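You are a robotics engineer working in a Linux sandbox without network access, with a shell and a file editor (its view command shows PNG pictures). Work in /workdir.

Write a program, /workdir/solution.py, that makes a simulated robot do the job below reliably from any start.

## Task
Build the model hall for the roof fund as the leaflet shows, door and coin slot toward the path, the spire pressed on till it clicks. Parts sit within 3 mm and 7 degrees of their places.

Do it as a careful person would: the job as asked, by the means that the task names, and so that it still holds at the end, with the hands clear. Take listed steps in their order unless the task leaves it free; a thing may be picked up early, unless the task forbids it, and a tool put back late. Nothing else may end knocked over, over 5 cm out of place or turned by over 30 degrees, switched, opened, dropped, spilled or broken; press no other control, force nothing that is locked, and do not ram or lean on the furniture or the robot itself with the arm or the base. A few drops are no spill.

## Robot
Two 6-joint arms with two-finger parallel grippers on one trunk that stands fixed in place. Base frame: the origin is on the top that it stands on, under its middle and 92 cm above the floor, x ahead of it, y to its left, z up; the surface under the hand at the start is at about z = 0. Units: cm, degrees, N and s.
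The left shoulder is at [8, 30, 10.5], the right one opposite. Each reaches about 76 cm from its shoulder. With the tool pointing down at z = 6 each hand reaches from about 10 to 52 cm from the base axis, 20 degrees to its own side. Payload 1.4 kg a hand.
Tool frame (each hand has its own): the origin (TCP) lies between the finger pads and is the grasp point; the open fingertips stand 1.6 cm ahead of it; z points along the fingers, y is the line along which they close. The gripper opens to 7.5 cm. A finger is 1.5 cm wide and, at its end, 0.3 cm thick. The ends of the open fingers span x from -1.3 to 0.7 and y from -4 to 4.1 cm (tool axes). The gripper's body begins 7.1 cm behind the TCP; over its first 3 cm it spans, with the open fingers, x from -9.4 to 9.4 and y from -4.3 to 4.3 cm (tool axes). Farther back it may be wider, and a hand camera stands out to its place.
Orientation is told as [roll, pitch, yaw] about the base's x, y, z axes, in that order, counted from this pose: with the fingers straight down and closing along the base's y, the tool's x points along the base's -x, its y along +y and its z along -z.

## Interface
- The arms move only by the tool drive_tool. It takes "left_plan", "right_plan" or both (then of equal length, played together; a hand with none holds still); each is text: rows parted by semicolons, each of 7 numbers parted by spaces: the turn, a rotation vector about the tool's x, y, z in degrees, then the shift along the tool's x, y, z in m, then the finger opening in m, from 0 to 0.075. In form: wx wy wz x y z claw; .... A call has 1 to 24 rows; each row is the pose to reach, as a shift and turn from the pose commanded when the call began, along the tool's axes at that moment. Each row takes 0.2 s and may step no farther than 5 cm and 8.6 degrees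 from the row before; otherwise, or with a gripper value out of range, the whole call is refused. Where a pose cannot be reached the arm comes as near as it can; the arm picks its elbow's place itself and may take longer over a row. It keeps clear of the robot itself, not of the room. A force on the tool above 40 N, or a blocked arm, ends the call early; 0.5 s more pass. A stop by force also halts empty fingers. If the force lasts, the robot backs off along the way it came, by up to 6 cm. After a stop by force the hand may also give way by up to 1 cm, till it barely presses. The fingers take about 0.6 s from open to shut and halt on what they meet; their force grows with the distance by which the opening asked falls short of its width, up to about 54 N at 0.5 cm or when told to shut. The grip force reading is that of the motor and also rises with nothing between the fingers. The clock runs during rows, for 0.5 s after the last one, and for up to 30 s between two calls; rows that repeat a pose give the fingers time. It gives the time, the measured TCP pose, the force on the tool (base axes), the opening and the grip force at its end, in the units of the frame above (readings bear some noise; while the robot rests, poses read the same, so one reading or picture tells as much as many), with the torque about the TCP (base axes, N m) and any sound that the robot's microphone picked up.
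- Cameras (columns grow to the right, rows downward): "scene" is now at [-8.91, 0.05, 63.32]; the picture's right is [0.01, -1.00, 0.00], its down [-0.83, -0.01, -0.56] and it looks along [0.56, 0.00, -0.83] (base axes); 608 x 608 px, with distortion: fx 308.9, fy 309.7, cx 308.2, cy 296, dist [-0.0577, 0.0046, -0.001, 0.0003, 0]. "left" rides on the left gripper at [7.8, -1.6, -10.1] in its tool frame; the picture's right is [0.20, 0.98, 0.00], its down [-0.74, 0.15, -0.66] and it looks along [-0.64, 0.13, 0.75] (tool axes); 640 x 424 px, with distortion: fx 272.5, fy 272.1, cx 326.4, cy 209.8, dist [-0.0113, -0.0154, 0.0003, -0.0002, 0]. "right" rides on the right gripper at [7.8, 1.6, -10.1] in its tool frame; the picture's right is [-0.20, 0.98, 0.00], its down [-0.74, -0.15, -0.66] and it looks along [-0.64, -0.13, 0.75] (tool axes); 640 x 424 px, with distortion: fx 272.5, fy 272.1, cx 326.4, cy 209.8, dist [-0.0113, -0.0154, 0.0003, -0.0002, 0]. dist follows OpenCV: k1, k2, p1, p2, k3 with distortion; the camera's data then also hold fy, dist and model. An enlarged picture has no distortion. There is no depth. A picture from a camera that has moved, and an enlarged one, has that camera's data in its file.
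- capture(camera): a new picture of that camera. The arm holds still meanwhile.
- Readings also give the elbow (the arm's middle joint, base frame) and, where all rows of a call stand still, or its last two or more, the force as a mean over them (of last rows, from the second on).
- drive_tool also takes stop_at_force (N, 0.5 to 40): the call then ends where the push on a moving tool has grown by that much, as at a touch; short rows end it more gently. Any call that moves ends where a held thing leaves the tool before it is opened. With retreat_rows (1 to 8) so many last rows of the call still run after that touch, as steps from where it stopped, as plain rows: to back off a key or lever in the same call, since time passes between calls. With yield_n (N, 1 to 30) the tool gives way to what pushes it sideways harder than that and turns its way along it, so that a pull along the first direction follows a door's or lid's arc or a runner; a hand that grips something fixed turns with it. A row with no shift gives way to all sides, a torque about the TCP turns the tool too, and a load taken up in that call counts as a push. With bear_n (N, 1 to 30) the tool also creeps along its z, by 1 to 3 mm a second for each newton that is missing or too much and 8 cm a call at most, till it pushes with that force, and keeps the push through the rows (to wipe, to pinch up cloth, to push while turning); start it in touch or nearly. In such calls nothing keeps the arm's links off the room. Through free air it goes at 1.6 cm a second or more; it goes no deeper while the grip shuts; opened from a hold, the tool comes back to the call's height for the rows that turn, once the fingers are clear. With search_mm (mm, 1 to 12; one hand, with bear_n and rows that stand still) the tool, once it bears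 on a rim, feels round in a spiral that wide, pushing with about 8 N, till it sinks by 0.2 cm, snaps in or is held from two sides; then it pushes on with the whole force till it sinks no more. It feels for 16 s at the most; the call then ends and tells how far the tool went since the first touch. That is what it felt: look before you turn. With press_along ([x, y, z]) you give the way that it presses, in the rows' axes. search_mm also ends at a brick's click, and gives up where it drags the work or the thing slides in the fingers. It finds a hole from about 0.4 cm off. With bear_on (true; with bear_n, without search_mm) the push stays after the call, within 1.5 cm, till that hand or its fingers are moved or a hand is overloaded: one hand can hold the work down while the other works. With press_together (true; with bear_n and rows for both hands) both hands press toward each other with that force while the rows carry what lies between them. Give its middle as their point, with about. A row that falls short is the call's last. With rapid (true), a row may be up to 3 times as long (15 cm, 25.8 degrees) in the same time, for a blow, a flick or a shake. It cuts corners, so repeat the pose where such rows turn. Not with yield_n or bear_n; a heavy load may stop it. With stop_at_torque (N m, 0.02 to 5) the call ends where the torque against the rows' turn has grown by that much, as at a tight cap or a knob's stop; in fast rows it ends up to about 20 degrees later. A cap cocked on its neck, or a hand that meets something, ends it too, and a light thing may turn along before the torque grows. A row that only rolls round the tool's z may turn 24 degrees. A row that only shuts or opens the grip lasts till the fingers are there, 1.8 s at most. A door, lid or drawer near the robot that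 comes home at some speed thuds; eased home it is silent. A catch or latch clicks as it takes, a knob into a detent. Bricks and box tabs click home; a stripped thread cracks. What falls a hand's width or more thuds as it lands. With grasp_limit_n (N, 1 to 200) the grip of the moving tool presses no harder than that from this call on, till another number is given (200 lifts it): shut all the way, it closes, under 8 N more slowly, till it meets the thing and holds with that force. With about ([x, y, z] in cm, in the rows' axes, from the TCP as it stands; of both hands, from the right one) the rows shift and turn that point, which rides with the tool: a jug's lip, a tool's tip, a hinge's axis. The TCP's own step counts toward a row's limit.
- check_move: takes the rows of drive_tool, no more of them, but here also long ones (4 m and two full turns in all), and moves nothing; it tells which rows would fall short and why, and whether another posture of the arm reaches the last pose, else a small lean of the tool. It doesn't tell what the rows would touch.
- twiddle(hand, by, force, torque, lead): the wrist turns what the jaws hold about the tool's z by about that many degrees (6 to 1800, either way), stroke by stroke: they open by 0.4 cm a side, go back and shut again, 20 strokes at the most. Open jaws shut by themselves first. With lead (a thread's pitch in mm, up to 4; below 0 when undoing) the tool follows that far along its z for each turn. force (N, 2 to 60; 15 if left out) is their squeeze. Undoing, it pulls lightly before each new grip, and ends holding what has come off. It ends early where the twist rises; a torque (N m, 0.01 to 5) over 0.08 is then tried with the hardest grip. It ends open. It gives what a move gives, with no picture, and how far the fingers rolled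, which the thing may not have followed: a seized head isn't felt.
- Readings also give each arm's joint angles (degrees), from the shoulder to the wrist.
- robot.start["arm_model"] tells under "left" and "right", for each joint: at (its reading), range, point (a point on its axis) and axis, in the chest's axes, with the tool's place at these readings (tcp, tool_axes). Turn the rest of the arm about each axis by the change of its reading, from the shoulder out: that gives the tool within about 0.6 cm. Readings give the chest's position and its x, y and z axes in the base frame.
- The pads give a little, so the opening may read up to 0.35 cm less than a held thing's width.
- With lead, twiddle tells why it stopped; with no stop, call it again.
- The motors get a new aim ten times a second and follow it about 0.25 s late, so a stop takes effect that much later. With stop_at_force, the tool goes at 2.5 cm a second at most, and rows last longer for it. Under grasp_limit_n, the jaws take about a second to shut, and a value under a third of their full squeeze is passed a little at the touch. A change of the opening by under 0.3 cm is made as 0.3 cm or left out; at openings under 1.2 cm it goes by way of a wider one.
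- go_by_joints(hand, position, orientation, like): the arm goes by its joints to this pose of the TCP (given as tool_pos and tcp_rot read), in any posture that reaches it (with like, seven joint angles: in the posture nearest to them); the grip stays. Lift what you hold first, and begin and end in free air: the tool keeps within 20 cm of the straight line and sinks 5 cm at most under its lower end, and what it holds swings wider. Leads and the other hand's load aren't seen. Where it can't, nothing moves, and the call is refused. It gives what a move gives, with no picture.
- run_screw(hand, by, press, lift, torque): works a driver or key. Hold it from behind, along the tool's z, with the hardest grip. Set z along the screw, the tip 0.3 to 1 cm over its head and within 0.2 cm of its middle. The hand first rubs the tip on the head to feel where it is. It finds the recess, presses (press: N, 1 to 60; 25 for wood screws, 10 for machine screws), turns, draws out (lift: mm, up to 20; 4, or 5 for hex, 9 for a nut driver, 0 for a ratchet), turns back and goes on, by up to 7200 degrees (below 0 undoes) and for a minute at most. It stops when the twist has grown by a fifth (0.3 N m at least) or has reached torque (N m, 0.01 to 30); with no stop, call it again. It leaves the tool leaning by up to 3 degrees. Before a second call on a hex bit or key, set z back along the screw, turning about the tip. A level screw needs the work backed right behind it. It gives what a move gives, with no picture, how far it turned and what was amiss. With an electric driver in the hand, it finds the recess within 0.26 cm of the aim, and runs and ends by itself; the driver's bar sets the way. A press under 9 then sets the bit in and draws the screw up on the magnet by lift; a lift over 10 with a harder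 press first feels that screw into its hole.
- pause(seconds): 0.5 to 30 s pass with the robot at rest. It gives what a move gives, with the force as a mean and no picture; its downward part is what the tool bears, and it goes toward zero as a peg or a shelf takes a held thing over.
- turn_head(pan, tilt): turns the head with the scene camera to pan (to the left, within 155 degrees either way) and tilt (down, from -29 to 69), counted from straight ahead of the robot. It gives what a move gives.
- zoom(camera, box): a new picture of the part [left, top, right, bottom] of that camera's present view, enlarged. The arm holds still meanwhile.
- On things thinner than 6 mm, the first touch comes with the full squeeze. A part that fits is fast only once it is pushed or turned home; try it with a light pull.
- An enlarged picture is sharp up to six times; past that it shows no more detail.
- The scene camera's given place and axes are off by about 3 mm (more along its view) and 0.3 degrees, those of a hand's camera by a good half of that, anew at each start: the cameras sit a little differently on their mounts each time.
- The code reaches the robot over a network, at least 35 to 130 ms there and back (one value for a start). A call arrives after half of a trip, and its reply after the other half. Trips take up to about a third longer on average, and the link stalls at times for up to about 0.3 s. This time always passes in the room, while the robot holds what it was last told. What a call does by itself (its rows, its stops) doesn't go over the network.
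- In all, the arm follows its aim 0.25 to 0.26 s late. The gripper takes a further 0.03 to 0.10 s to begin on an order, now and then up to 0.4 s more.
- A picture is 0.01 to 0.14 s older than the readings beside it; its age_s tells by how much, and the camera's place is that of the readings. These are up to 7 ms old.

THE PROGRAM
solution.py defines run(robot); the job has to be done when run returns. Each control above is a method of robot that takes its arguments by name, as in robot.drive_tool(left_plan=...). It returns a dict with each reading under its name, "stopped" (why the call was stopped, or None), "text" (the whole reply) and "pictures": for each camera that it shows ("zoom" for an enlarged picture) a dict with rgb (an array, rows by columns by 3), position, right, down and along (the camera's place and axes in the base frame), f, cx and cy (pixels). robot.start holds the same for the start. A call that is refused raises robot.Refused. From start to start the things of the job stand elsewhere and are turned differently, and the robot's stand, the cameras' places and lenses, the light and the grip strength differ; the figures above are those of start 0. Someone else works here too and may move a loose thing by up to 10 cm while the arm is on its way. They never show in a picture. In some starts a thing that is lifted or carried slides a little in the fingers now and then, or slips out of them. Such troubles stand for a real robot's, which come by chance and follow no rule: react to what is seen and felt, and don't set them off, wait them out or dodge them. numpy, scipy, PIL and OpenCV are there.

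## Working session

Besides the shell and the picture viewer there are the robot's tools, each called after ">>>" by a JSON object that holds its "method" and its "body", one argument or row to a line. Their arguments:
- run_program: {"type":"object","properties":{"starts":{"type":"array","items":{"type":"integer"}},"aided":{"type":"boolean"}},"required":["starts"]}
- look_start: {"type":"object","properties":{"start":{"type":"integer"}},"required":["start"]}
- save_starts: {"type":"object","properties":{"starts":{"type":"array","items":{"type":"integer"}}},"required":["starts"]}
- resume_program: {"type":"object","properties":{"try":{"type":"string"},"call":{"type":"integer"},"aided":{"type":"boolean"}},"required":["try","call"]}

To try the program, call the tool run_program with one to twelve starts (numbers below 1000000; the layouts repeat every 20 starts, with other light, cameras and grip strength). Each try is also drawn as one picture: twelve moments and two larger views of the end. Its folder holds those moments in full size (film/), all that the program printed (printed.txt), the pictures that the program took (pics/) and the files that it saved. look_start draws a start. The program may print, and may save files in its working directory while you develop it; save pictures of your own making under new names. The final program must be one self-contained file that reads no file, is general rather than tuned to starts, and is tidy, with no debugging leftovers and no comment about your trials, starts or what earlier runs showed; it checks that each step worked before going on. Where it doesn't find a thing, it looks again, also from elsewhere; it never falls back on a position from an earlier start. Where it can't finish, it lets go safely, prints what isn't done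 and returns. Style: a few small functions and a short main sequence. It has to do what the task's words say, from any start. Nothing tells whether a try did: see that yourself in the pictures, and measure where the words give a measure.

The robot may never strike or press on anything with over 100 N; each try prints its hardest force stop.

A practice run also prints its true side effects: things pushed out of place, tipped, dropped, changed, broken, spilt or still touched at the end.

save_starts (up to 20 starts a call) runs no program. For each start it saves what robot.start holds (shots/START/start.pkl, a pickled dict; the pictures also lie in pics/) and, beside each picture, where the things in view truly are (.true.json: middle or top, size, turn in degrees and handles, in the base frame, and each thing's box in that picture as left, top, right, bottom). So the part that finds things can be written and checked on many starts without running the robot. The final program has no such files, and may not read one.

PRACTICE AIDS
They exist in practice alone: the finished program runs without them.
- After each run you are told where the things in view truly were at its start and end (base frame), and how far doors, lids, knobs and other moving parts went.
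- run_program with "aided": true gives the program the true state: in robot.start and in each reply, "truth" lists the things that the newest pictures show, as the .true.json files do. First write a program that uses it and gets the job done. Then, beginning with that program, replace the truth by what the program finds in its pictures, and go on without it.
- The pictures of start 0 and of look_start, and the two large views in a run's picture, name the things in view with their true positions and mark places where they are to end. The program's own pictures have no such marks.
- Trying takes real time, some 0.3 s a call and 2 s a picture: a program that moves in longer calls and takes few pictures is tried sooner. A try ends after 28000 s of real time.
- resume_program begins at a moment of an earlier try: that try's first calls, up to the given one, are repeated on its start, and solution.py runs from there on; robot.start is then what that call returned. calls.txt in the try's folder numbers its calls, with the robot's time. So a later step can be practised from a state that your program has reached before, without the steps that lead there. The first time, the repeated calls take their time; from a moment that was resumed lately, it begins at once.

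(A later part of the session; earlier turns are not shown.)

```bash
cd /workdir; cat src/e_arm.py src/g_site.py
```

```text
# ---------------------------------------------------------------- the arms

DOWN = np.diag([-1.0, 1.0, -1.0])
JOINTS = [0, 1, 3, 4, 5, 6]
PLAY = np.array([0.5, 1.3, 1.1, 1.1, 0.7, 0.7]) * DEG  # how far friction lets each joint trail its command
SAG = np.array([0, 0.15, 0.2, 0, 0, 0]) * DEG
SHOULDER = np.eye(6)[1]  # the joint that alone lowers the hand almost straight down
WRIST = np.array([0, 0, 0, 1, 1, 1.0])
STIFFNESS = np.array([120, 120, 120, 40, 40, 40.0])  # N m a radian, at the most
PARKED = np.radians([-25, -17, 105, 38, 90, 0])
# how far the joints' readings, the hand camera's mount and the head camera's idea of the room may be off
FAULTS = np.r_[np.array([1.5, 1.5, 1.5, 2.5, 2.5, 4]) * DEG, np.repeat([0.25, 0.6 * DEG, 0.5, 0.3 * DEG], 3)]
SLACK = np.diag(np.repeat([0.11, 0.35 * DEG], 3) ** 2)  # the part of the tool's pose that no calibration tells


def tool_turn(yaw, lean):
    """The tool's axes, turned by yaw and with the fingers leaning away from the camera."""
    return rot((0, 0, yaw * DEG)) @ rot((0, -lean * DEG, 0)) @ DOWN


def camera_mount(view, tool, width):
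    """The hand camera's pose on the tool, bettered by how the fingers show in its picture."""
    view.pose, fingers = inv(tool) @ view.pose, Thing("fingers", Shape(), np.eye(4))
    for side in (-1, 1):
        outline = [(x, side * (width / 2 + y), z) for x, y, z in FINGER_OUTLINE]
        fingers.shape.edges += list(zip(outline, outline[1:]))
    motion, found = register(view, [fingers], [], view.pose[:3, 3], np.diag(np.repeat([0.2, 0.17 * DEG], 3) ** 2))
    LOG.append(("mount", found, offset(view.pose, inv(motion) @ view.pose))) #dev
    return inv(motion) @ view.pose if found > 0.6 else view.pose


class Arm:
    """One arm: its joints as commanded and as read, its calibration, and the error that the last look showed beyond that."""

    def __init__(self, robot, side):
        self.robot, self.side = robot, side
        model, chest = robot.start["arm_model"][side], np.array(robot.start["chest position"])
        self.home, self.limits = np.radians(model["at"])[JOINTS], np.radians(model["range"])[JOINTS]
        self.pivots, self.axes = np.array(model["point"])[JOINTS] + chest, unit(np.array(model["axis"])[JOINTS])
        self.home_pose = frame(model["tcp"] + chest, Rotation.from_matrix(np.transpose(model["tool_axes"])).as_matrix())
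        self.fault, self.covariance, self.sightings = np.zeros(18), np.diag(FAULTS ** 2), []
        self.tool_fault, self.room_fault = np.eye(4), np.eye(4)
        self.error, self.opening = np.zeros(6), 7.5
        self.part, self.hold, self.first_hold, self.other = None, None, None, None
        self.sag, self.clicked = SAG.copy(), False
        self.note(robot.start)
        self.command = self.joints.copy()
        self.mount = camera_mount(View(robot.start["pictures"][side]), self.reckon(self.joints)[0], self.width)

    def reckon(self, joints):
        """The tool's pose as the robot reckons it, and its Jacobian."""
        turn, shift, axes, pivots = np.eye(3), np.zeros(3), np.zeros((6, 3)), np.zeros((6, 3))
        for k, vector in enumerate(self.axes * (joints - self.home)[:, None]):
            axes[k], pivots[k] = turn @ self.axes[k], turn @ self.pivots[k] + shift
            turn = turn @ rot(vector)
            shift = pivots[k] - turn @ self.pivots[k]
        pose = frame(shift, turn) @ self.home_pose
        return pose, np.hstack([np.cross(axes, pose[:3, 3] - pivots), axes]).T

    def forward(self, joints):
        """The tool's pose by the calibration, and its Jacobian."""
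        pose, jacobian = self.reckon(joints + self.fault[:6])
        return self.room_fault @ pose @ self.tool_fault, jacobian

    def solve(self, goal, joints):
        """The joint angles for a tool pose, or None."""
        for _ in range(16):
            pose, jacobian = self.forward(joints)
            miss = offset(pose, goal)
            if np.abs(miss).max() < 1e-4:
                return joints
            step = np.linalg.lstsq(jacobian, miss, rcond=1e-6)[0]
            joints = joints + step * min(1, 0.5 / np.abs(step).max())
        return None

    def note(self, reply):
        """Takes in the readings; the finer pose reading sharpens those of the joints."""
        value = lambda name: reply[f"{self.side}_{name}"]
        joints = np.radians(value("joint angles"))[JOINTS]
        read = frame(value("tool_pos"), Rotation.from_euler("xyz", value("tcp_rot"), degrees=True).as_matrix() @ DOWN)
        pose, jacobian = self.reckon(joints)
        weights = np.repeat([1 / 0.008, 1 / (0.04 * DEG), 1 / (0.04 * DEG)], [3, 3, 6])
        rows, miss = np.r_[jacobian, np.eye(6)], np.r_[offset(pose, read), np.zeros(6)]
        self.joints = joints + np.linalg.lstsq(rows * weights[:, None], miss * weights, rcond=None)[0]
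        self.width, self.force, self.reply = value("width"), np.array(value("contact_force")), reply
        self.clicked |= bool(re.search(r"heard:.*(snap|click)", reply["text"]))

    @property
    def pose(self):
        return self.forward(self.joints + self.error)[0]

    @property
    def load(self):
        """The pose of the held part."""
        return self.pose @ self.hold

    def sensitivity(self, joints):
        """The tool's pose, and how it changes with each number of the calibration."""
        pose, jacobian = self.forward(joints)
        room = np.eye(6)
        room[:3, 3:] = np.cross(np.eye(3), pose[:3, 3]).T
        return pose, np.hstack([jacobian, np.kron(np.eye(2), pose[:3, :3]), room])

    def doubt(self):
        """The covariance of the tool's pose before a look."""
        rows = self.sensitivity(self.joints)[1]
        return rows @ self.covariance @ rows.T + SLACK

    def learn(self, pose, sharpness):
        """Calibrates the arm anew with one more sighting of the tool's true pose."""
        self.sightings = [one for one in self.sightings if norm(one[0] - self.joints) > 0.2]
        self.sightings.append((self.joints, pose, sharpness @ inv(np.eye(6) + SLACK @ sharpness)))
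        for _ in range(4):
            matrix, pull = np.diag(FAULTS ** -2), -self.fault / FAULTS ** 2
            for joints, seen, weight in self.sightings:
                expected, rows = self.sensitivity(joints)
                miss = offset(expected, seen)
                weighted = rows.T @ weight / (1 + (len(self.sightings) > 5) * miss @ weight @ miss / 40)
                matrix, pull = matrix + weighted @ rows, pull + weighted @ miss
            self.covariance = inv(matrix)
            self.fault = self.fault + self.covariance @ pull
            self.tool_fault, self.room_fault = (twist(step, np.zeros(3)) for step in self.fault[6:].reshape(2, 6))
            if np.abs(self.covariance @ pull / FAULTS).max() < 0.3:
                break
        self.believe(pose)

    def believe(self, pose):
        joints = self.solve(pose, self.joints)
        self.error = np.zeros(6) if joints is None else joints - self.joints

    def margin(self, joints):
        return min((joints - self.limits[:, 0]).min(), (self.limits[:, 1] - joints).min()) / DEG

    def posture(self, goal):
        """The joint angles, elbow up, that bring the tool to the goal, or None."""
        x, y, _ = goal[:3, 3] - self.pivots[0]
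        seed = np.radians([0, 20, 70, 60, 90, 0])
        seed[0] = np.arctan2(y, x) * self.axes[0, 2]
        pose, jacobian = self.reckon(seed)
        turn = Rotation.from_matrix(goal[:3, :3] @ pose[:3, :3].T).as_rotvec()
        seed[5] = turn @ jacobian[3:, 5]
        joints = self.solve(goal, seed)
        return None if joints is None else (joints + np.pi) % (2 * np.pi) - np.pi

    def reach(self, goal):
        """The readings at which the tool truly is at the goal, near its present pose."""
        joints = self.solve(goal, self.joints + self.error)
        if joints is None or self.margin(joints - self.error) < -1:
            raise Trouble("a pose is out of reach")
        return joints - self.error

    def over(self, goal, height):
        """The pose from which the shoulder alone lowers the hand by that height to the goal."""
        joints = self.reach(goal) + self.error
        return self.forward(joints + SHOULDER * height / self.forward(joints)[1][2, 1])[0]

    def trim(self, goal):
        """The readings that bring the held part's foot nearest to the goal by the shoulder and the wrist alone."""
        joints, free = self.joints.copy(), np.flatnonzero(SHOULDER + WRIST)
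        weights = 1 / np.array([0.01, 0.01, 0.01, DEG, DEG, 0.2 * DEG])
        foot = frame(self.part.foot.mean(0))
        for _ in range(3):
            pose, rows = self.forward(joints + self.error)
            held = pose @ self.hold @ foot
            rows[:3] += np.cross(rows[3:].T, held[:3, 3] - pose[:3, 3]).T
            joints[free] += np.linalg.lstsq(rows[:, free] * weights[:, None], offset(held, goal @ foot) * weights, rcond=None)[0]
        return joints

    def drive(self, path, opening=None):
        """Commands a list of joint angles, with rows put in where a step is long."""
        self.opening = self.opening if opening is None else min(opening, 7.5)
        rows, last = [], self.command
        for joints in np.clip(path, self.limits[:, 0], self.limits[:, 1]):
            steps = np.array([self.reckon(one)[1] @ (joints - last) for one in np.linspace(last, joints, 5)])
            count = int(max(norm(steps[:, :3], axis=1).max() / 3.6, norm(steps[:, 3:], axis=1).max() / (7.6 * DEG),
                            np.abs(joints - last).max() / (7 * DEG))) + 1
            rows += list(np.linspace(last, joints, count + 1)[1:])
            last = joints
        for first in range(0, len(rows), 24):
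            self.send(rows[first:first + 24])

    def send(self, rows):
        """Makes one call of the rows, which count from the pose last commanded."""
        back = inv(self.reckon(self.command)[0])
        steps = [offset(np.eye(4), back @ self.reckon(joints)[0]) for joints in rows]
        plan = ";".join(" ".join(f"{v:.6f}" for v in np.r_[step[3:] / DEG, step[:3] / 100, self.opening / 100]) for step in steps)
        try:
            self.note(self.robot.drive_tool(**{f"{self.side}_plan": plan}))
        except self.robot.Refused as refusal:
            raise Trouble(f"a move was refused ({refusal})") from refusal
        LOG.append(("drive", self.side, np.array(rows), self.joints, self.width, self.force, self.reply["stopped"], self.reply["text"])) #dev
        self.command = rows[-1]
        if self.reply["stopped"]:
            self.other.note(self.reply)
            self.command, self.other.command = self.joints.copy(), self.other.joints.copy()
            raise Trouble(self.reply["stopped"])
        if "out of reach" in self.reply["text"]:
            self.command = self.joints - SAG
            self.anchor(self.command)
            raise Trouble("the arm fell short of its way")

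    def anchor(self, joints):
        """Commands joint angles outright, so that the commanded pose is known exactly; False if that is refused."""
        pose = self.reckon(joints)[0]
        angles = Rotation.from_matrix(pose[:3, :3] @ DOWN).as_euler("xyz", degrees=True)
        try:
            self.note(self.robot.go_by_joints(hand=self.side, position=pose[:3, 3].tolist(), orientation=angles.tolist(),
                                              like=np.insert(joints / DEG, 2, 0).tolist()))
        except self.robot.Refused:
            LOG.append(("trouble", "anchor refused")) #dev
            return False
        self.command = joints
        return True

    def glide(self, goal, pace=0.4):
        """Goes straight to a tool pose, pace cm a row, leading each joint by its play."""
        start, step = self.pose, offset(self.pose, goal)
        count = int(max(norm(step[:3]) / pace, norm(step[3:]) / (1.5 * DEG))) + 2
        path = np.array([self.reach(twist(step * share, start[:3, 3]) @ start) for share in np.linspace(0, 1, count)])
        lead = 0.85 * PLAY * np.clip(np.gradient(path, axis=0) * count / (0.15 * DEG), -1, 1)
        self.drive(list(path + lead - SAG) + [path[-1] + lead[-1] - SAG, path[-1] - SAG])

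    def settle(self, joints, which=1.0):
        """Brings the chosen joints to these angles by a dying shake that gets them past their friction."""
        middle = np.where(which, joints - self.sag, self.joints - SAG)
        shake = which * PLAY * (1, 1, -1, 1, 1, 1)
        swings = np.array([1.7, -1.4, 1.25, -1.12, 1.02, -0.93, 0.85, -0.77])
        self.drive([middle - swing * shake for swing in np.repeat(np.r_[swings, 0], 2)])
        self.sag += 0.5 * which * np.clip(self.joints - joints, -0.5 * DEG, 0.5 * DEG)

    def dip(self, drop):
        """Lowers or lifts the hand by the shoulder alone; the other joints stay stuck."""
        start, turn = self.joints[1], -drop / self.forward(self.joints)[1][2, 1]
        rest, way = self.joints - np.where(WRIST, self.sag, SAG), np.sign(turn)
        turns = np.linspace(0, turn, int(abs(turn) / (0.25 * DEG)) + 2) + way * 0.9 * PLAY[1]
        self.drive([rest] + [rest + SHOULDER * one for one in np.r_[turns, turns[-1]]])
        for _ in range(3 * (drop < 0)):
            short = self.joints[1] - start - turn
            if short > 0.3 * DEG:
                self.drive([self.command - SHOULDER * min(short, DEG)] * 2)

    def push(self, force):
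        """Presses straight down with about this force, with a tremor that lets the joints give way to a guiding edge."""
        wrench = np.r_[self.force + (0, 0, -force), self.reply[f"{self.side}_torque"]] * (0.01, 0.01, 0.01, 1, 1, 1)
        aim = self.command + self.reckon(self.joints)[1].T @ wrench / STIFFNESS
        tremor = 0.65 * PLAY * (-1) ** ((np.arange(9)[:, None] + np.arange(6)) // 2)
        self.drive(np.r_[np.linspace(self.command, aim, 4)[1:], aim + tremor, [aim] * 3])

    def relax(self):
        self.drive(np.linspace(self.command, self.joints - self.sag, 4)[1:])

    def grip(self, opening):
        self.drive([self.command] * 4, opening)

    def still_holds(self):
        """Whether the part is yet between the fingers; if not, it is given up."""
        if self.part:
            self.grip(0)
            if self.width < 0.15:
                self.part.held, self.part.strayed, self.part = False, True, None
        return self.part is not None

    def rise(self, height):
        """Goes straight up as far as the arm reaches, and the rest of the way by the shoulder."""
        for share in (1, 0.6, 0.3, 0):
            goal = raised(self.pose, height * share)
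            joints = self.solve(goal, self.joints + self.error)
            if joints is not None and self.margin(joints - self.error) > -1:
                self.glide(goal, pace=0.3)
                break
        if share < 1:
            self.dip(-height * (1 - share))


# ---------------------------------------------------------------- the work place

IN_FINGERS = np.array([0.3, 0.1, 0.3, 0.8 * DEG, 4 * DEG, 0.4 * DEG])


def hand_points(arm, opening):
    """Points on the fingers, the gripper's body, the wrist and the camera, in the tool's frame."""
    points = []
    for z in np.linspace(1.7, -6.8, 18):
        far, near, thick = (np.interp(z, FINGER[:, 0], column) for column in FINGER.T[1:])
        points += [(x, side * (opening / 2 + y), z) for x in np.linspace(far, near, 6) for side in (-1, 1) for y in (0, thick)]
    points += itertools.product(np.linspace(-9.3, 1.8, 8), np.linspace(-5.5, 5.5, 9), (-6.8, -10))
    points += [point for z in (-13, -16, -20) for point in level(circle(-3.5, 0, 4.5, 12), z)]
    points += [arm.mount[:3, 3] + corner for corner in itertools.product((-1.4, 0, 1.4), repeat=3)]
    return np.vstack([points, np.linspace(arm.mount[:3, 3], (3, 0, -13), 6)])


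def trust_depth(motion, part, eye):
    """The motion, with no more of it along the line of sight than goes with a slide that shows across it."""
    middle = part.outline.mean(0)
    ray, shift = unit(middle - eye), apply(motion, middle) - middle
    slide = norm(np.cross(shift, ray)) + 2 * norm(offset(np.eye(4), motion)[3:])
    allowed = 0.06 + 2 * max(slide - 0.2, 0)
    return frame(ray * (np.clip(shift @ ray, -allowed, allowed) - shift @ ray)) @ motion


class Site:
    """The arms, the board, and every part as it was last seen."""

    def __init__(self, robot):
        self.robot, self.arms = robot, [Arm(robot, side) for side in ("left", "right")]
        self.arms[0].other, self.arms[1].other = self.arms[::-1]
        self.plate, self.loose, self.built, self.holders = None, [], [], []
        self.board, self.ground, self.first_view, self.failed = None, 0.0, None, []
        self.mounts = Thing("robot", Shape().box(circle(0, 0, 5.5), 0, 40), np.eye(4))
        for x, y, _ in (arm.pivots[0] for arm in self.arms):
            self.mounts.shape.box(circle(x, y, 5), 0, 10).box(rect(x, y, 7.5, 20), 0, 0.7)

    @property
    def standing(self):
        return [thing for thing in self.built + self.loose if not thing.held]

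    @property
    def on_top(self):
        """The roof and what is built on it."""
        return [thing for thing in self.built if thing.kind in ("roof", "chimney", "tower", "spire")]

    def beyond(self, points):
        """How far the points are beyond the board's near edge, its two sides and its far edge."""
        outward = unit(self.board + np.roll(self.board, 1, axis=0) - 2 * self.board.mean(0))
        return (points[:, :2] @ outward.T - (self.board * outward).sum(1))[:, outward[:, 0].argsort()]

    def floor_gap(self, points):
        """How far the points are from the counter, the board and the holders."""
        height = points[:, 2] - self.ground
        floor = np.minimum(np.maximum(self.beyond(points).max(1), height), height + BOARD)
        return min([floor.min()] + [holder.gap(points) for holder in self.holders if height.min() < 3])

    def gaps(self, points, things):
        """How far the points are from each thing, from the robot, from the leaflet, from what stands beside the board
        (there is room only round a part that has rolled there), and from the floor."""
        beyond, height = self.beyond(points), points[:, 2] - self.ground
        rolled = [part.middle for part in self.loose if part.fallen and not part.held]
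        clutter = np.min([norm((points - place)[:, :2], axis=1) - 8 for place in rolled] + [np.full(len(points), 9)], axis=0)
        return np.array([thing.gap(points) for thing in things + [self.mounts]] + [
            (0.5 * height - 0.87 * beyond[:, 3]).min(), np.maximum(2 - beyond[:, 1:3].max(1), height - clutter).min(),
            self.floor_gap(points)])

    def headroom(self, arm, points, joints, gap, floor=0.0):
        """The lift of the shoulder from which on the points of the hand keep this gap from everything and stay above the floor."""
        for lift in np.arange(40, -1, -2) * DEG:
            lifted = apply(arm.forward(joints - SHOULDER * lift)[0], points)
            near = [thing for thing in self.standing if thing.outline[:, 2].max() > lifted[:, 2].min() - gap]
            if lifted[:, 2].min() < self.ground + floor or self.gaps(lifted, near).min() < gap:
                return lift + 2 * DEG
        return 0.0

    def swing(self, arm, joints, opening=None, short=0.0):
        """Takes the hand over everything to these joint angles; its shoulder stops short, the more where room is scarce."""
        points, start = hand_points(arm, min(max(arm.width, opening or 0), 7.5)), arm.joints
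        if arm.part:
            points = np.vstack([points, apply(arm.hold, arm.part.shape.outline)])
        arm.error = np.zeros(6)
        lifts = np.array([self.headroom(arm, points, one, 2.5, 8) for one in np.linspace(start, joints, 15)])
        lifts = np.max([np.r_[lifts[1:], 0], lifts, np.r_[0, lifts[:-1]]], axis=0)
        path = list(np.linspace(start, joints, 15) - np.outer(lifts + PLAY[1], SHOULDER))
        end = joints - SAG - SHOULDER * max(short, self.headroom(arm, points, joints, 1.1))
        arm.drive([path[0]] * 2)
        arm.drive(path[1:] + [path[-1], end, end], opening)

    def approach(self, arm, goal, opening=None):
        """Swings to a pose a little above and behind the goal."""
        for back in (2, 0):
            joints = arm.posture(frame(goal[:3, 2] * (-back, -back, 0)) @ goal)
            if joints is not None and arm.margin(joints) > 0:
                return self.swing(arm, joints, opening, 4 * DEG)
        raise Trouble("a pose is out of reach")

    def park(self, arm):
        if norm(arm.joints - PARKED) > 10 * DEG:
            self.swing(arm, PARKED)
            arm.anchor(PARKED)

    def marks(self):
        return [thing for thing in self.standing if not thing.strayed]

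    def locate(self, arm, view):
        """Tells from a picture of the hand camera where the hand truly is; False if the picture is not as it should be.
        A loose part that is missing where it stood is marked, and no longer gone by."""
        for _ in range(2):
            guess, arm.error = arm.pose, np.zeros(6)
            view.pose, others = arm.pose @ arm.mount, self.in_view(arm)
            motion, found = register(view, self.marks(), others, arm.pose[:3, 3], arm.doubt(), arm.pose @ inv(guess))
            arm.believe(inv(motion) @ arm.pose)
            view.pose, others = arm.pose @ arm.mount, self.in_view(arm)
            LOG.append(("located", found, offset(np.eye(4), inv(arm.pose) @ motion @ arm.pose), np.sqrt(np.diag(arm.doubt())))) #dev
            gone = [part for part in self.loose if 0.4 < found < 0.85 and part in self.marks()
                    and len(edge_points(view, [part], others)[0]) > 25 and agreement([view], [part], others) < 0.25]
            if len(gone) != 1:
                break
            gone[0].strayed = True
            LOG.append(("strayed " + gone[0].kind, found)) #dev
        self.found = found #dev
        if found > 0.7:
            arm.learn(arm.pose, certainty(view, self.marks(), others, arm.pose[:3, 3]))
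        elif found < 0.55:
            arm.error = np.zeros(6)
        return found >= 0.55 or len(edge_points(view, self.marks(), others)[0]) < 40

    def look(self, arm, about=None, marks=None, needed=True):
        """Pictures of the hand camera, which also tell where the hand truly is: a wide one, and one enlarged about some points."""
        wide = View(self.robot.capture(camera=arm.side)["pictures"][arm.side])
        views, located = [wide], self.locate(arm, wide)
        found = self.found #dev
        wide.pose = arm.pose @ arm.mount
        if about is not None and located:
            pixels = np.clip(wide.project(about), 0, wide.size)
            half = wide.size / 2 * np.clip(((np.ptp(pixels, axis=0) + 24) / wide.size).max(), 0.25, 0.8)
            middle = np.clip((pixels.min(0) + pixels.max(0)) / 2, half, wide.size - half)
            box = [int(value) for value in np.r_[middle - half, middle + half]]
            views.append(View(self.robot.zoom(camera=arm.side, box=box)["pictures"]["zoom"]))
            views[1].pose = wide.pose
            motion, found = fit(views, marks or self.marks(), self.in_view(arm), frame(arm.pose[:3, 3]), arm.doubt(), (4, 2),
                                expected=arm.pose @ inv(arm.forward(arm.joints)[0]))
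            if found > 0.5:
                arm.believe(inv(motion) @ arm.pose)
        for view in views:
            view.pose = arm.pose @ arm.mount
            LOG.append(("look", arm.side, view, [copy_of(t, t.pose) for t in self.in_view(arm)], found, arm.joints, arm.error, arm.pose)) #dev
        if needed and not located:
            raise Trouble("the hand camera does not show what it should")
        return views

    def look_down(self, arm, shift, roll):
        """A view of the hand camera from a place that lies so far from the plate, or None if the arm can't get there."""
        place = self.plate.pose[:3, 3] + shift
        heading = np.arctan2(*(place - arm.pivots[0])[1::-1]) / DEG
        joints = arm.posture(frame(place, tool_turn(heading, 16) @ rot((0, 0, roll * DEG))))
        if joints is None or arm.margin(joints) < 2:
            return None
        self.swing(arm, joints)
        return self.look(arm, needed=False)[0]

    def calibrate(self, arm):
        """Looks at the board from some places and turned in some ways, to learn how the arm's readings are off."""
        toward = unit((self.plate.pose[:3, 3] - arm.pivots[0]) * (1, 1, 0))
        across = np.cross((0, 0, 1), toward)
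        for ahead, aside, roll in ((-7, 0, 0), (-3, 8, 60), (-12, -6, -60), (6, 0, 100)):
            self.look_down(arm, ahead * toward + aside * across + (0, 0, 16), roll)
        self.park(arm)
        if not arm.sightings:
            raise Trouble(f"the {arm.side} hand camera does not show the board")

    def in_view(self, arm):
        """All that the hand camera may show, with the hand and what it holds at their present places."""
        hand = Thing("hand", finger_shape(arm.width, 0.15), arm.pose)
        hand.held = True
        if arm.part:
            arm.part.pose = arm.load
        return self.built + self.loose + [hand]

    def refit(self, arm, views, thing, spread, reaches=(8, 4, 2), guesses=(np.eye(4),)):
        """Moves a standing thing to where the views show it; gives the share of its edges that were found."""
        results = [fit(views, [thing], self.in_view(arm), thing.pose, spread, reaches, guess) for guess in guesses]
        motion, found = max(results, key=lambda result: result[1])
        LOG.append(("refit", thing.kind, motion @ thing.pose, found, offset(thing.pose, motion @ thing.pose))) #dev
        if found > 0.45 * KINDS[thing.kind].contrast:
            thing.pose = motion @ thing.pose
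        return found

    def check_hold(self, arm, views):
        """Sees how the part lies in the fingers, which keep it square but may let it slide."""
        others, tool = [thing for thing in self.in_view(arm) if thing is not arm.part], arm.pose
        first = copy_of(arm.part, tool @ arm.first_hold)
        refine = lambda guess: fit(views, [first], others, tool, IN_FINGERS, (4, 3, 2), guess)
        motion, found = refine(arm.load @ inv(first.pose))
        if found < 0.8:
            results = [refine(guess) for guess in slide_guesses(views[0], first, others, tool)]
            motion, found = max(results + [(motion, found + 0.03)], key=lambda result: result[1])
        LOG.append(("refit", "held " + first.kind, motion @ first.pose, found, offset(np.eye(4), inv(tool) @ motion @ tool))) #dev
        if found < 0.45 * KINDS[first.kind].contrast ** 0.5:
            raise Trouble(f"the {first.kind} is not seen in the fingers")
        arm.hold = inv(tool) @ trust_depth(motion, first, views[0].pose[:3, 3]) @ first.pose

    def enlarged(self, wide):
        """An enlarged head camera view of the whole board."""
        pixels = wide.project(level(self.board, self.ground) + level(self.board, self.ground + 6))
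        low, high = np.clip(pixels.min(0), 0, None), np.minimum(pixels.max(0), wide.size)
        side = int(max(high[1] - low[1], (high[0] - low[0]) / 3) + 8)
        corners = np.clip([(x, (low[1] + high[1] - side) / 2) for x in np.linspace(low[0], high[0] - side, 3)], 0, wide.size - side)
        return View(stitch([self.robot.zoom(camera="scene", box=[x, y, x + side, y + side])["pictures"]["zoom"]
                            for x, y in corners.astype(int).tolist()]))

    def find_plate(self):
        """Finds the base plate and the board that it lies on, turning the head till they show."""
        for pan, tilt in ((0, 55), (25, 55), (-25, 55), (0, 40), (0, 68)):
            self.robot.turn_head(pan=pan, tilt=tilt)
            wide = View(self.robot.capture(camera="scene")["pictures"]["scene"])
            white = table_white(wide)
            results = candidates(wide, edge_maps(wide, 1.3), colour_mask(wide, white, "lawn"), "plate", 2.0, [], 3)
            if results and results[0][0] > 0.5:
                self.plate = plate = results[0][1]
                self.board = board_outline(wide, white, plate)
                spread = [1, 1, 1, 1e-4, 1e-4, 5 * DEG]
                plate.pose = fit([self.enlarged(wide)], [plate], [], plate.pose, spread, (10, 5, 2))[0] @ plate.pose
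                self.built, self.ground = [plate], plate.pose[2, 3]
                return
        raise Trouble("the base plate was not found")

    def survey(self):
        """An enlarged head camera view of the board, with the arms out of the way, and the wide view."""
        for arm in self.arms:
            self.park(arm)
        wide = View(self.robot.capture(camera="scene")["pictures"]["scene"])
        view = self.enlarged(wide)
        shift = fit([view], [self.plate], self.built, self.plate.pose, [0.2, 0.2, 1e-3, 1e-4, 1e-4, DEG], (6, 3, 2))[0]
        view.pose = inv(shift) @ view.pose
        wide.pose, self.first_view = view.pose, self.first_view or wide
        LOG.append(("plate shift", offset(self.plate.pose, shift @ self.plate.pose))) #dev
        return view, wide
```

```bash
cd /workdir; cat src/g_tfall.py src/g_uplan.py src/h_work.py
```

```text
# ---------------------------------------------------------------- finding a part that has fallen over

ANY_WAY = np.repeat([0.3, 10 * DEG], 3)


def turned_about(thing, vector):
    """A copy of the thing, turned about its middle by a rotation vector in its own axes."""
    return copy_of(thing, thing.pose @ twist(np.r_[0, 0, 0, vector], thing.shape.middle))


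def laid_flat(thing):
    """A copy of the thing that lies squarely on the side that is down."""
    up = thing.pose[2, :3]
    axis = np.where(np.abs(up) == np.abs(up).max(), np.sign(up), 0)
    return turned_about(thing, unit(np.cross(axis, up)) * np.arccos(min(axis @ up, 1)))


def explains(view, thing, others):
    """The length of edges (cm) that the thing accounts for in the view, less those that it lacks there."""
    edges = Edges(view, [thing], others, 3)
    found = np.minimum(2 * edges.errors(np.eye(4), 1.5)[1], 1)
    return (2 * found - 0.8) @ edges.trust * 6 * norm(thing.middle - view.pose[:3, 3]) / view.f


def lay_down(site, view, thing):
    """Moves the thing along the line of sight to the farthest place where it has room, so that it rests on what is there."""
    ray = unit(thing.middle - view.pose[:3, 3])
    thing.pose = frame(ray * (site.ground - BOARD - thing.outline[:, 2].min()) / ray[2]) @ thing.pose
    for _ in range(80):
        points = apply(thing.pose, thing.shape.filling)
        gap = min([site.floor_gap(points)] + [other.gap(points) + 0.25 * (other in site.loose) for other in site.standing])
        if gap > -0.05:
            break
        thing.pose = frame(ray * min(gap, -0.1)) @ thing.pose


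def lying_guesses(view, kind, middle, others):
    """The poses of a part near the point middle that lay its edges best on those of the view that the others leave over."""
    random, shape, maps = np.random.default_rng(0), SHAPES[kind], edge_maps(view, 2.5)
    for other in others[1:]:
        maps *= 1 - cv2.dilate(silhouette(view, other), np.ones((5, 5), np.uint8))
    seed = Thing(kind, shape, frame(middle - shape.middle))
    seed.sunk, size = 0, view.f / norm(middle - view.pose[:3, 3]) * shape.size.max() / 2

    def score(thing):
        return shift_onto_edges(view, maps, thing, size) * cv2.contourArea(cv2.convexHull(np.float32(view.project(thing.outline)))) ** 0.25

    guesses = [turned_about(seed, vector) for vector in Rotation.random(5000, random_state=0).as_rotvec()]
    low = shape.size.min() + 3.5
    guesses[1200:] = [guess for guess in guesses[1200:] if np.ptp(guess.outline[:, 2]) < low]
    for keep, stray in ((100, 7 * DEG), (50, 3 * DEG)):
        guesses = [max((turned_about(guess, vector) for vector in np.r_[[(0, 0, 0)], random.normal(0, stray, (10, 3))]), key=score)
                   for guess in sorted(guesses, key=lambda guess: -score(guess))[:keep]]
    return guesses


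def likeliest(site, view, guesses):
    """The guess that accounts best for the view and lies lowest."""
    others = [other for other in site.standing + site.holders if other.kind != guesses[0].kind or norm(other.middle - guesses[0].middle) > 0.1]
    facing = lambda thing: thing.kind in ("door wall", "sign") and front_shows(view, thing)
    return max(guesses, key=lambda thing: explains(view, thing, others) + 5 * facing(thing) - 2 * thing.middle[2])


def spins(part):
    """The poses in which the part fills the same room."""
    return [turned_about(part, (0, 0, spin * DEG)) for spin in range(0, KINDS[part.kind].period, 90 if part.kind == "post" else 180)]


def find_lying(site, view, kind, pixel):
    """The part of that kind that lies about this pixel of the view, in whatever way, or None."""
    others = site.standing + site.holders

    def settled(thing):
        for reaches in ((8, 5), (5, 3), (3, 2)):
            lay_down(site, view, thing)
            thing.pose = fit([view], [thing], others, frame(thing.middle), ANY_WAY, reaches)[0] @ thing.pose
        lay_down(site, view, thing)
        return thing

    best = likeliest(site, view, [settled(guess) for guess in lying_guesses(view, kind, on_plane(view, pixel, site.ground), site.standing)])
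    alike = spins(best) + spins(laid_flat(best)) + spins(turned_about(best, (0, np.pi, 0)))
    best = likeliest(site, view, [settled(guess) for guess in alike])
    if KINDS[kind].period == 1:
        best = turned_about(best, (0, 0, np.arctan2(best.pose[2, 1], best.pose[2, 0])))
    best.fell = True
    LOG.append(("lying", kind, view, [copy_of(t, t.pose) for t in [best] + site.standing], agreement([view], [best], others))) #dev
    return best if agreement([view], [best], others) > 0.6 * KINDS[kind].contrast ** 0.5 else None


def find_fallen(site, wide, kind):
    """Looks closely at the places where the head camera shows the part's colour and did not at first."""
    rim = site.board + 18 * np.sign(site.board - site.board.mean(0))
    mask = colour_mask(wide, table_white(wide), KINDS[kind].colour) * outline_mask(wide, [level(rim, site.ground)])
    mask *= norm(wide.image - site.first_view.image, axis=2) > 22
    for thing in site.standing[1:]:
        mask *= 1 - cv2.dilate(silhouette(wide, thing), np.ones((3, 3), np.uint8))
    for spot in colour_spots(mask, 3.5 * np.sort(SHAPES[kind].size)[1:].prod() ** 0.5, 3):
        x, y = np.clip(spot - 50, 0, wide.size - 101).astype(int).tolist()
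        view = View(site.robot.zoom(camera="scene", box=[x, y, x + 100, y + 100])["pictures"]["zoom"])
        view.pose = wide.pose
        part = find_lying(site, view, kind, view.project(on_plane(wide, spot, site.ground)))
        if part:
            return part
    return None


# ---------------------------------------------------------------- seats, and the choice of hand and grasp

class Seat:
    """A place for a kind of part on its base, which is a holder or the kind of a built part.
    depth is the way from the first touch to home, and tip the part's pose there if it doesn't stand upright."""

    def __init__(self, kind, base, place, depth, yaw=0, tip=np.eye(4)):
        self.kind, self.base, self.place, self.depth, self.yaw, self.tip = kind, base, place, depth, yaw, tip
        self.in_grooves, self.in_holder = kind.endswith("wall") and depth > 3, isinstance(base, Thing)

    def turned(self, angle):
        return Seat(self.kind, self.base, self.place, self.depth, self.yaw + angle, self.tip)

    def alike(self):
        return [self.turned(angle) for angle in range(0, 360, max(KINDS[self.kind].period, 30))]

    def nominal(self, site):
        base = self.base if self.in_holder else next(thing for thing in site.built if thing.kind == self.base)
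        return base.pose @ upright(*self.place, self.yaw) @ self.tip

    def mates(self, site):
        """The things that guide the part, but for the plate."""
        if self.in_grooves:
            posts = [thing for thing in site.built if thing.kind == "post"]
            return sorted(posts, key=lambda post: norm(post.pose[:2, 3] - self.nominal(site)[:2, 3]))[:2]
        return [self.base] if self.in_holder else [thing for thing in site.built[1:] if thing.kind == self.base]

    def marks(self, site):
        """The parts to go by: those on the roof for a seat up there, else those below it."""
        if self.kind == "roof" or self.in_holder:
            return site.marks()
        return [thing for thing in site.built if (thing in site.on_top) == (self.base != "plate")]

    def pose(self, site):
        pose = self.nominal(site)
        if self.in_grooves:
            one, other = (apply(inv(pose) @ post.pose, (0, 0, 8)) for post in self.mates(site))
            pose = pose @ upright(*(one + other)[:2] / 2, 0, -(one[0] - other[0]) / (one[1] - other[1]) / DEG)
        return pose


def present_seat(site, part):
    """The place where a loose part is, as a seat to put it back in."""
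    return Seat(part.kind, "plate", (0, 0, 0), part.sunk, tip=inv(site.plate.pose) @ part.pose)


def resting(shape, turn):
    """The pose of a shape that is turned so and rests on the origin."""
    lowest = (shape.outline @ turn[2]).min()
    return frame(-np.r_[(turn @ shape.middle)[:2], lowest], turn)


def holder_seats(site, part):
    """The ways in which the part goes into the empty holders; a wall also goes in on its end."""
    tips = [np.eye(4)] + [resting(part.shape, rot((side * 90 * DEG, 0, 0))) for side in (-1, 1) if part.kind.endswith("wall")]
    seats = []
    for holder, tip, yaw in itertools.product(site.holders, tips, (0, 90, 180, 270)):
        corners = apply(upright(0, 0, 0, yaw) @ tip, part.shape.outline)
        empty = all(other.gap(holder.middle[None]) > 0.5 for other in site.standing if other is not part)
        slot = SLOTS[holder.holds]
        if empty and holder.holds.split()[-1] == part.kind.split()[-1] and (np.ptp(corners[corners[:, 2] < 0.5], axis=0) < slot).all():
            seats.append(Seat(part.kind, holder, (0, 0, 0), slot[2], yaw, tip))
    return seats


def free_places(site, part):
    """Some places, on the plate, on the board or just before it, where there is room to lay the part down."""
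    others, places = [thing for thing in site.standing if thing is not part], []
    radius = norm(part.shape.size) / 2 + 0.2
    disc = np.array(level([(0, 0)] + circle(0, 0, radius / 2, 8) + circle(0, 0, radius, 16), 0))
    (near, right), (far, left) = site.board.min(0), site.board.max(0)
    for x, y in itertools.product(np.arange(near - 7.5, far, 1.5), np.arange(right, left, 1.5)):
        points = disc + (x, y, site.plate.middle[2])
        heights = site.ground + np.select([site.plate.shape.distances(apply(inv(site.plate.pose), points)) < 0,
                                           site.beyond(points).max(1) < 0], [2, 0], -BOARD)
        points[:, 2] = heights
        if not np.ptp(heights) and site.gaps(points + (0, 0, 0.3), others).min() > 0.25:
            places.append((site.gaps(points + (0, 0, 5), others).sum() - 0.1 * norm(points[0] - site.plate.middle), points[0]))
    chosen = []
    for _, place in sorted(places, key=lambda one: -one[0]):
        chosen += [place] if all(norm(place - other) > 9 for other in chosen) else []
    return chosen[:7]


def stops(site, part, seat):
    """Where the part may be set down on the way to its seat, to be taken anew, as (toll, seat)."""
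    near = [seat.turned(angle) for angle in (90, 180, 270) if part.kind in ("post", "sign")]
    near += [Seat("step", "plate", (-6.2, 0, 2), 0, yaw) for yaw in (0, 90, -90) if part.kind == "step"]
    far = holder_seats(site, part)
    if part.fallen and not part.sunk:
        tips = [resting(part.shape, laid_flat(part).pose[:3, :3])] + [np.eye(4)] * (not part.shape.sunk)
        far += [Seat(part.kind, "plate", tuple(apply(inv(site.plate.pose), place)), 0, yaw, tip)
                for place in free_places(site, part) for tip in tips for yaw in range(0, 360, 30)]
    return [(7, stop) for stop in near] + [(10, stop) for stop in far]


def grasps(part):
    """The tool's poses on the part, with the widths; where the part would have to lie, the fingertips keep off its underside."""
    kind, found = KINDS[part.kind], []
    lying = [side * lean for lean in range(44, 135, 5) for side in (-1, 1)]
    for ways, leans in ((kind.usual, range(-24, 49, 4)), ((kind.usual + kind.spare) * part.fell, lying)):
        for (axes, width, pad), lean in itertools.product(ways, leans):
            turn, under = axes @ tool_turn(0, lean), axes[:, 0] * np.sign(lean) * (leans is lying)
            grasp = frame(pad - 0.7 * turn[:, 2], turn)
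            too_deep = (apply(grasp, [(0.62, 0, 1.7), (-0.6, 0, 1.7)]) @ under).max() - (part.shape.outline @ under).max() + 0.05
            found.append((frame(-under * max(too_deep, 0)) @ grasp, width))
    return found


def clear_height(part, place, grasp):
    """How far the hand has to rise to get its fingertips off the part at this place."""
    return apply(place, part.shape.outline)[:, 2].max() - apply(place @ grasp, (0, 0, 1.7))[2] + 0.6


def lean_costs(seats, places, grasp_frames):
    """How awkward the tool's lean is, for each seat and each grasp; at a socket, the camera must see the part's foot."""
    x, y, z = np.einsum("pi,gij->jpg", np.array(places)[:, 2, :3], np.array(grasp_frames)[:, :3, :3])
    lean, tilt = np.arctan2(-x, -z) / DEG, np.arcsin(np.clip(y, -1, 1)) / DEG
    least = np.array([[-33 if seat.depth else -50] for seat in seats])
    return np.where((least < lean) & (lean < 62) & (np.abs(tilt) < 40), ((lean - 12) ** 2 + tilt ** 2) / 1250, np.inf)


def stance_cost(site, arm, part, place, depth, grasp, opening):
    """How awkward it is to hold the part at this place and rise from it; infinite where it can't be done."""
    pose, others = place @ grasp, [thing for thing in site.standing if thing is not part]
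    rise, margin = max(clear_height(part, place, grasp), depth + 1), np.inf
    for height in (0, rise):
        joints = arm.posture(raised(pose, height))
        margin = -1 if joints is None else min(margin, arm.margin(joints), joints[2] / DEG - 28)
        if margin < 4 or norm(((pose @ arm.mount)[:3, 3] - arm.pivots[1])[:2]) < 9:
            return np.inf
    hand = hand_points(arm, min(opening, 7.5))
    fingers, body = (np.vstack([apply(raised(pose, height), points) for height in np.linspace(0, rise, 4)])
                     for points in (hand[hand[:, 2] > -6.7], hand[hand[:, 2] <= -6.7]))
    gaps = site.gaps(fingers, others)
    gaps[-1] += 0.3 * part.fell  # the fingertips may graze the floor
    gaps = np.minimum(gaps, site.gaps(body, others) - 0.8)
    if gaps.min() < 0.05:
        return np.inf
    unseen = hidden(apply(raised(place, 1), part.shape.outline), (raised(pose, 1) @ arm.mount)[:3, 3], others).mean()
    return np.exp(-gaps / 0.6).sum() + 2 / margin + 4 * unseen + norm(pose[:2, 3] - arm.pivots[0, :2]) / 60


class Ways:
    """The seats that a part may pass on the way to its own, and the grasps that lead from one to another."""

    def __init__(self, site, part, seat):
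        self.site, self.part = site, part
        self.tolls, self.seats = zip((0, present_seat(site, part)), *[(0, goal) for goal in seat.alike()], *stops(site, part, seat))
        self.holds = [(arm, grasp, width) for arm in site.arms for grasp, width in grasps(part)]
        self.places = [one.pose(site) for one in self.seats]
        self.least = 0.6 + lean_costs(self.seats, self.places, [hold[1] for hold in self.holds])
        self.doubts = [sum(np.exp(-norm(offset(tried, grasp)[3:]) / (10 * DEG)) for kind, hand, tried in site.failed
                           if (kind, hand) == (part.kind, arm)) for arm, grasp, _ in self.holds]

    def steps(self, holding, n, k):
        """The least costs of putting down the part held in grasp k, or else of taking it up from seat n, as (cost, n, k)."""
        if holding:
            return [(self.least[m, k] + self.tolls[m], m, k) for m in np.flatnonzero(self.least[:, k] < np.inf)]
        return [(self.least[n, j] + self.doubts[j], n, j) for j in np.flatnonzero(self.least[n] < np.inf)]

    def surcharge(self, holding, n, k):
        arm, grasp, width = self.holds[k]
        return stance_cost(self.site, arm, self.part, self.places[n], self.seats[n].depth, grasp, width + (1.6 if holding else 1)) - 0.6


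def best_move(site, seat):
    """The first move (part, arm, grasp, width, seat) on the cheapest way of any fitting part to the seat.

    The search goes from seats to grasps and from grasps to seats; a stance is weighed in full only when its turn has come."""
    ways = [Ways(site, part, seat) for part in site.loose if part.kind == seat.kind]
    queue, done = [(0.0, True, p, False, 0, 0, ()) for p in range(len(ways))], set()
    while queue and queue[0][0] < np.inf:
        cost, weighed, p, holding, n, k, first = heapq.heappop(queue)
        if (p, holding, k if holding else n) in done:
            continue
        if not weighed:
            heapq.heappush(queue, (cost + ways[p].surcharge(holding, n, k), True, p, holding, n, k, first))
        elif first and not holding and not ways[p].tolls[n]:
            LOG.append(("plan", cost, (seat.kind, ways[p].holds[first[1]][0].side) + ways[p].holds[first[1]][1:] + (ways[p].places[first[0]],))) #dev
            return ways[p].part, *ways[p].holds[first[1]], ways[p].seats[first[0]]
        else:
            done.add((p, holding, k if holding else n))
            for more, n, k in ways[p].steps(holding, n, k):
                heapq.heappush(queue, (cost + more, False, p, not holding, n, k, first or (n, k) * holding))
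    raise Trouble(f"no way was found to bring the {seat.kind} to its place")


# ---------------------------------------------------------------- picking

KIT = ["roof", "long wall", "door wall"] + ["short wall"] * 2 + ["post"] * 4 + ["tower", "step", "chimney", "spire", "tree", "sign"]
SEATED = np.array([0.04, 0.04, 0.5, DEG, DEG, 3 * DEG])
ON_SEAT = np.array([0.2, 0.2, 0.01, 0.2 * DEG, 0.2 * DEG, 1.5 * DEG])
BUILT_IN = np.array([0.03, 0.03, 0.01, 0.2 * DEG, 0.2 * DEG, 1 * DEG])


def take_stock(site):
    """Sees by the head camera how the roof sits within its play, and finds the parts that are not built in yet."""
    view, wide = site.survey()
    if site.on_top:
        motion, found = fit([view], site.on_top, site.standing, site.on_top[0].pose, ON_SEAT, (5, 3, 2))
        LOG.append(("roof", found, offset(site.plate.pose @ upright(HOUSE_X, 0, 7.8), motion @ site.on_top[0].pose), offset(site.on_top[0].pose, motion @ site.on_top[0].pose))) #dev
        for thing in site.on_top if found > 0.6 else []:
            thing.pose = motion @ thing.pose
    site.loose = [part for part in site.loose if not part.strayed
                  and agreement([view], [part], site.standing) > 0.55 * KINDS[part.kind].contrast]
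    kinds = list(KIT)
    for thing in site.standing[1:]:
        kinds.remove(thing.kind)
    found = find_parts(view, table_white(wide), site.board, site.ground, kinds, site.standing)
    doubtful = [part for part in found if site.holders and agreement([view], [part], site.standing + found) < 0.75 * KINDS[part.kind].contrast]
    for part in found:
        if part not in doubtful:
            site.loose.append(part)
            kinds.remove(part.kind)
    for kind in kinds if site.holders else []:
        part = find_fallen(site, wide, kind) or next((part for part in doubtful if part.kind == kind and part not in site.loose), None)
        site.loose += [part] if part else []
    LOG.append(("survey", view, [copy_of(t, t.pose) for t in site.standing])) #dev


def search(site, kind):
    """Looks for a part with the hand cameras, from both sides of the plate and in several directions."""
    for arm, (ahead, roll) in itertools.product(site.arms, ((-3, 0), (8, 70), (8, -70))):
        site.park(arm.other)
        view = site.look_down(arm, (ahead, np.sign(arm.pivots[0, 1]) * 20, 16), roll)
        if view:
            site.loose += find_parts(view, table_white(view), site.board, site.ground, [kind], site.in_view(arm))
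        if any(part.kind == kind for part in site.loose):
            return
    raise Trouble(f"no {kind} was found")


def see(site, arm, views, part):
    """Sees where a loose part is; if it doesn't show well at once, from some first guesses round about."""
    spread = ANY_WAY if part.fallen else KINDS[part.kind].standing * (1, 1, 1, 1, 1, 0.2)
    found = site.refit(arm, views, part, spread, (5, 3, 2))
    if found < 0.7:
        guesses = [frame(shift) for shift in level([(0, 0)] + circle(0, 0, 0.3, 6) + circle(0, 0, 0.8, 8), 0)]
        if part.fallen and len(edge_points(views[0], [part], site.in_view(arm))[0]) > 25:
            guesses += camera_guesses(views[0], [part], site.in_view(arm), part.middle, np.diag(2 * ANY_WAY ** 2))
        found = site.refit(arm, views, part, spread, (5, 3, 2), guesses)
    return found > 0.55 * KINDS[part.kind].contrast ** (0.5 * part.fallen)


def spot(site, arm, part, close=False):
    part.strayed = not see(site, arm, site.look(arm, part.outline if close else None), part)
    if part.strayed:
        raise Trouble(f"the {part.kind} is not where it was")


def pick(site, arm, part, grasp, width):
    rise = clear_height(part, part.pose, grasp)
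    site.approach(arm, raised(part.pose @ grasp, rise), width + 1.6)
    spot(site, arm, part)
    arm.glide(raised(part.pose @ grasp, rise), pace=0.8)
    spot(site, arm, part, close=True)
    arm.glide(raised(part.pose @ grasp, 0.1), pace=0.5)
    for _ in range(3):
        spot(site, arm, part)
        miss = offset(np.eye(4), inv(arm.pose) @ part.pose @ grasp)
        LOG.append(("grasp miss", miss)) #dev
        if norm(miss[:3] / (0.25, 0.15, 0.25)) < 1:
            break
        arm.settle(arm.reach(arm.over(part.pose @ grasp, 0.6)))
        arm.dip(arm.pose[2, 3] - (part.pose @ grasp)[2, 3])
    arm.grip(0)
    if not width - 0.45 < arm.width < width + 0.45:
        raise Trouble(f"the fingers did not close on the {part.kind}")
    arm.hold = arm.first_hold = twist(miss * (1, 0, 1, 0, 1, 0), np.zeros(3)) @ inv(grasp)
    arm.part, part.held, arm.clicked = part, True, False
    arm.rise(part.sunk + 1)
```

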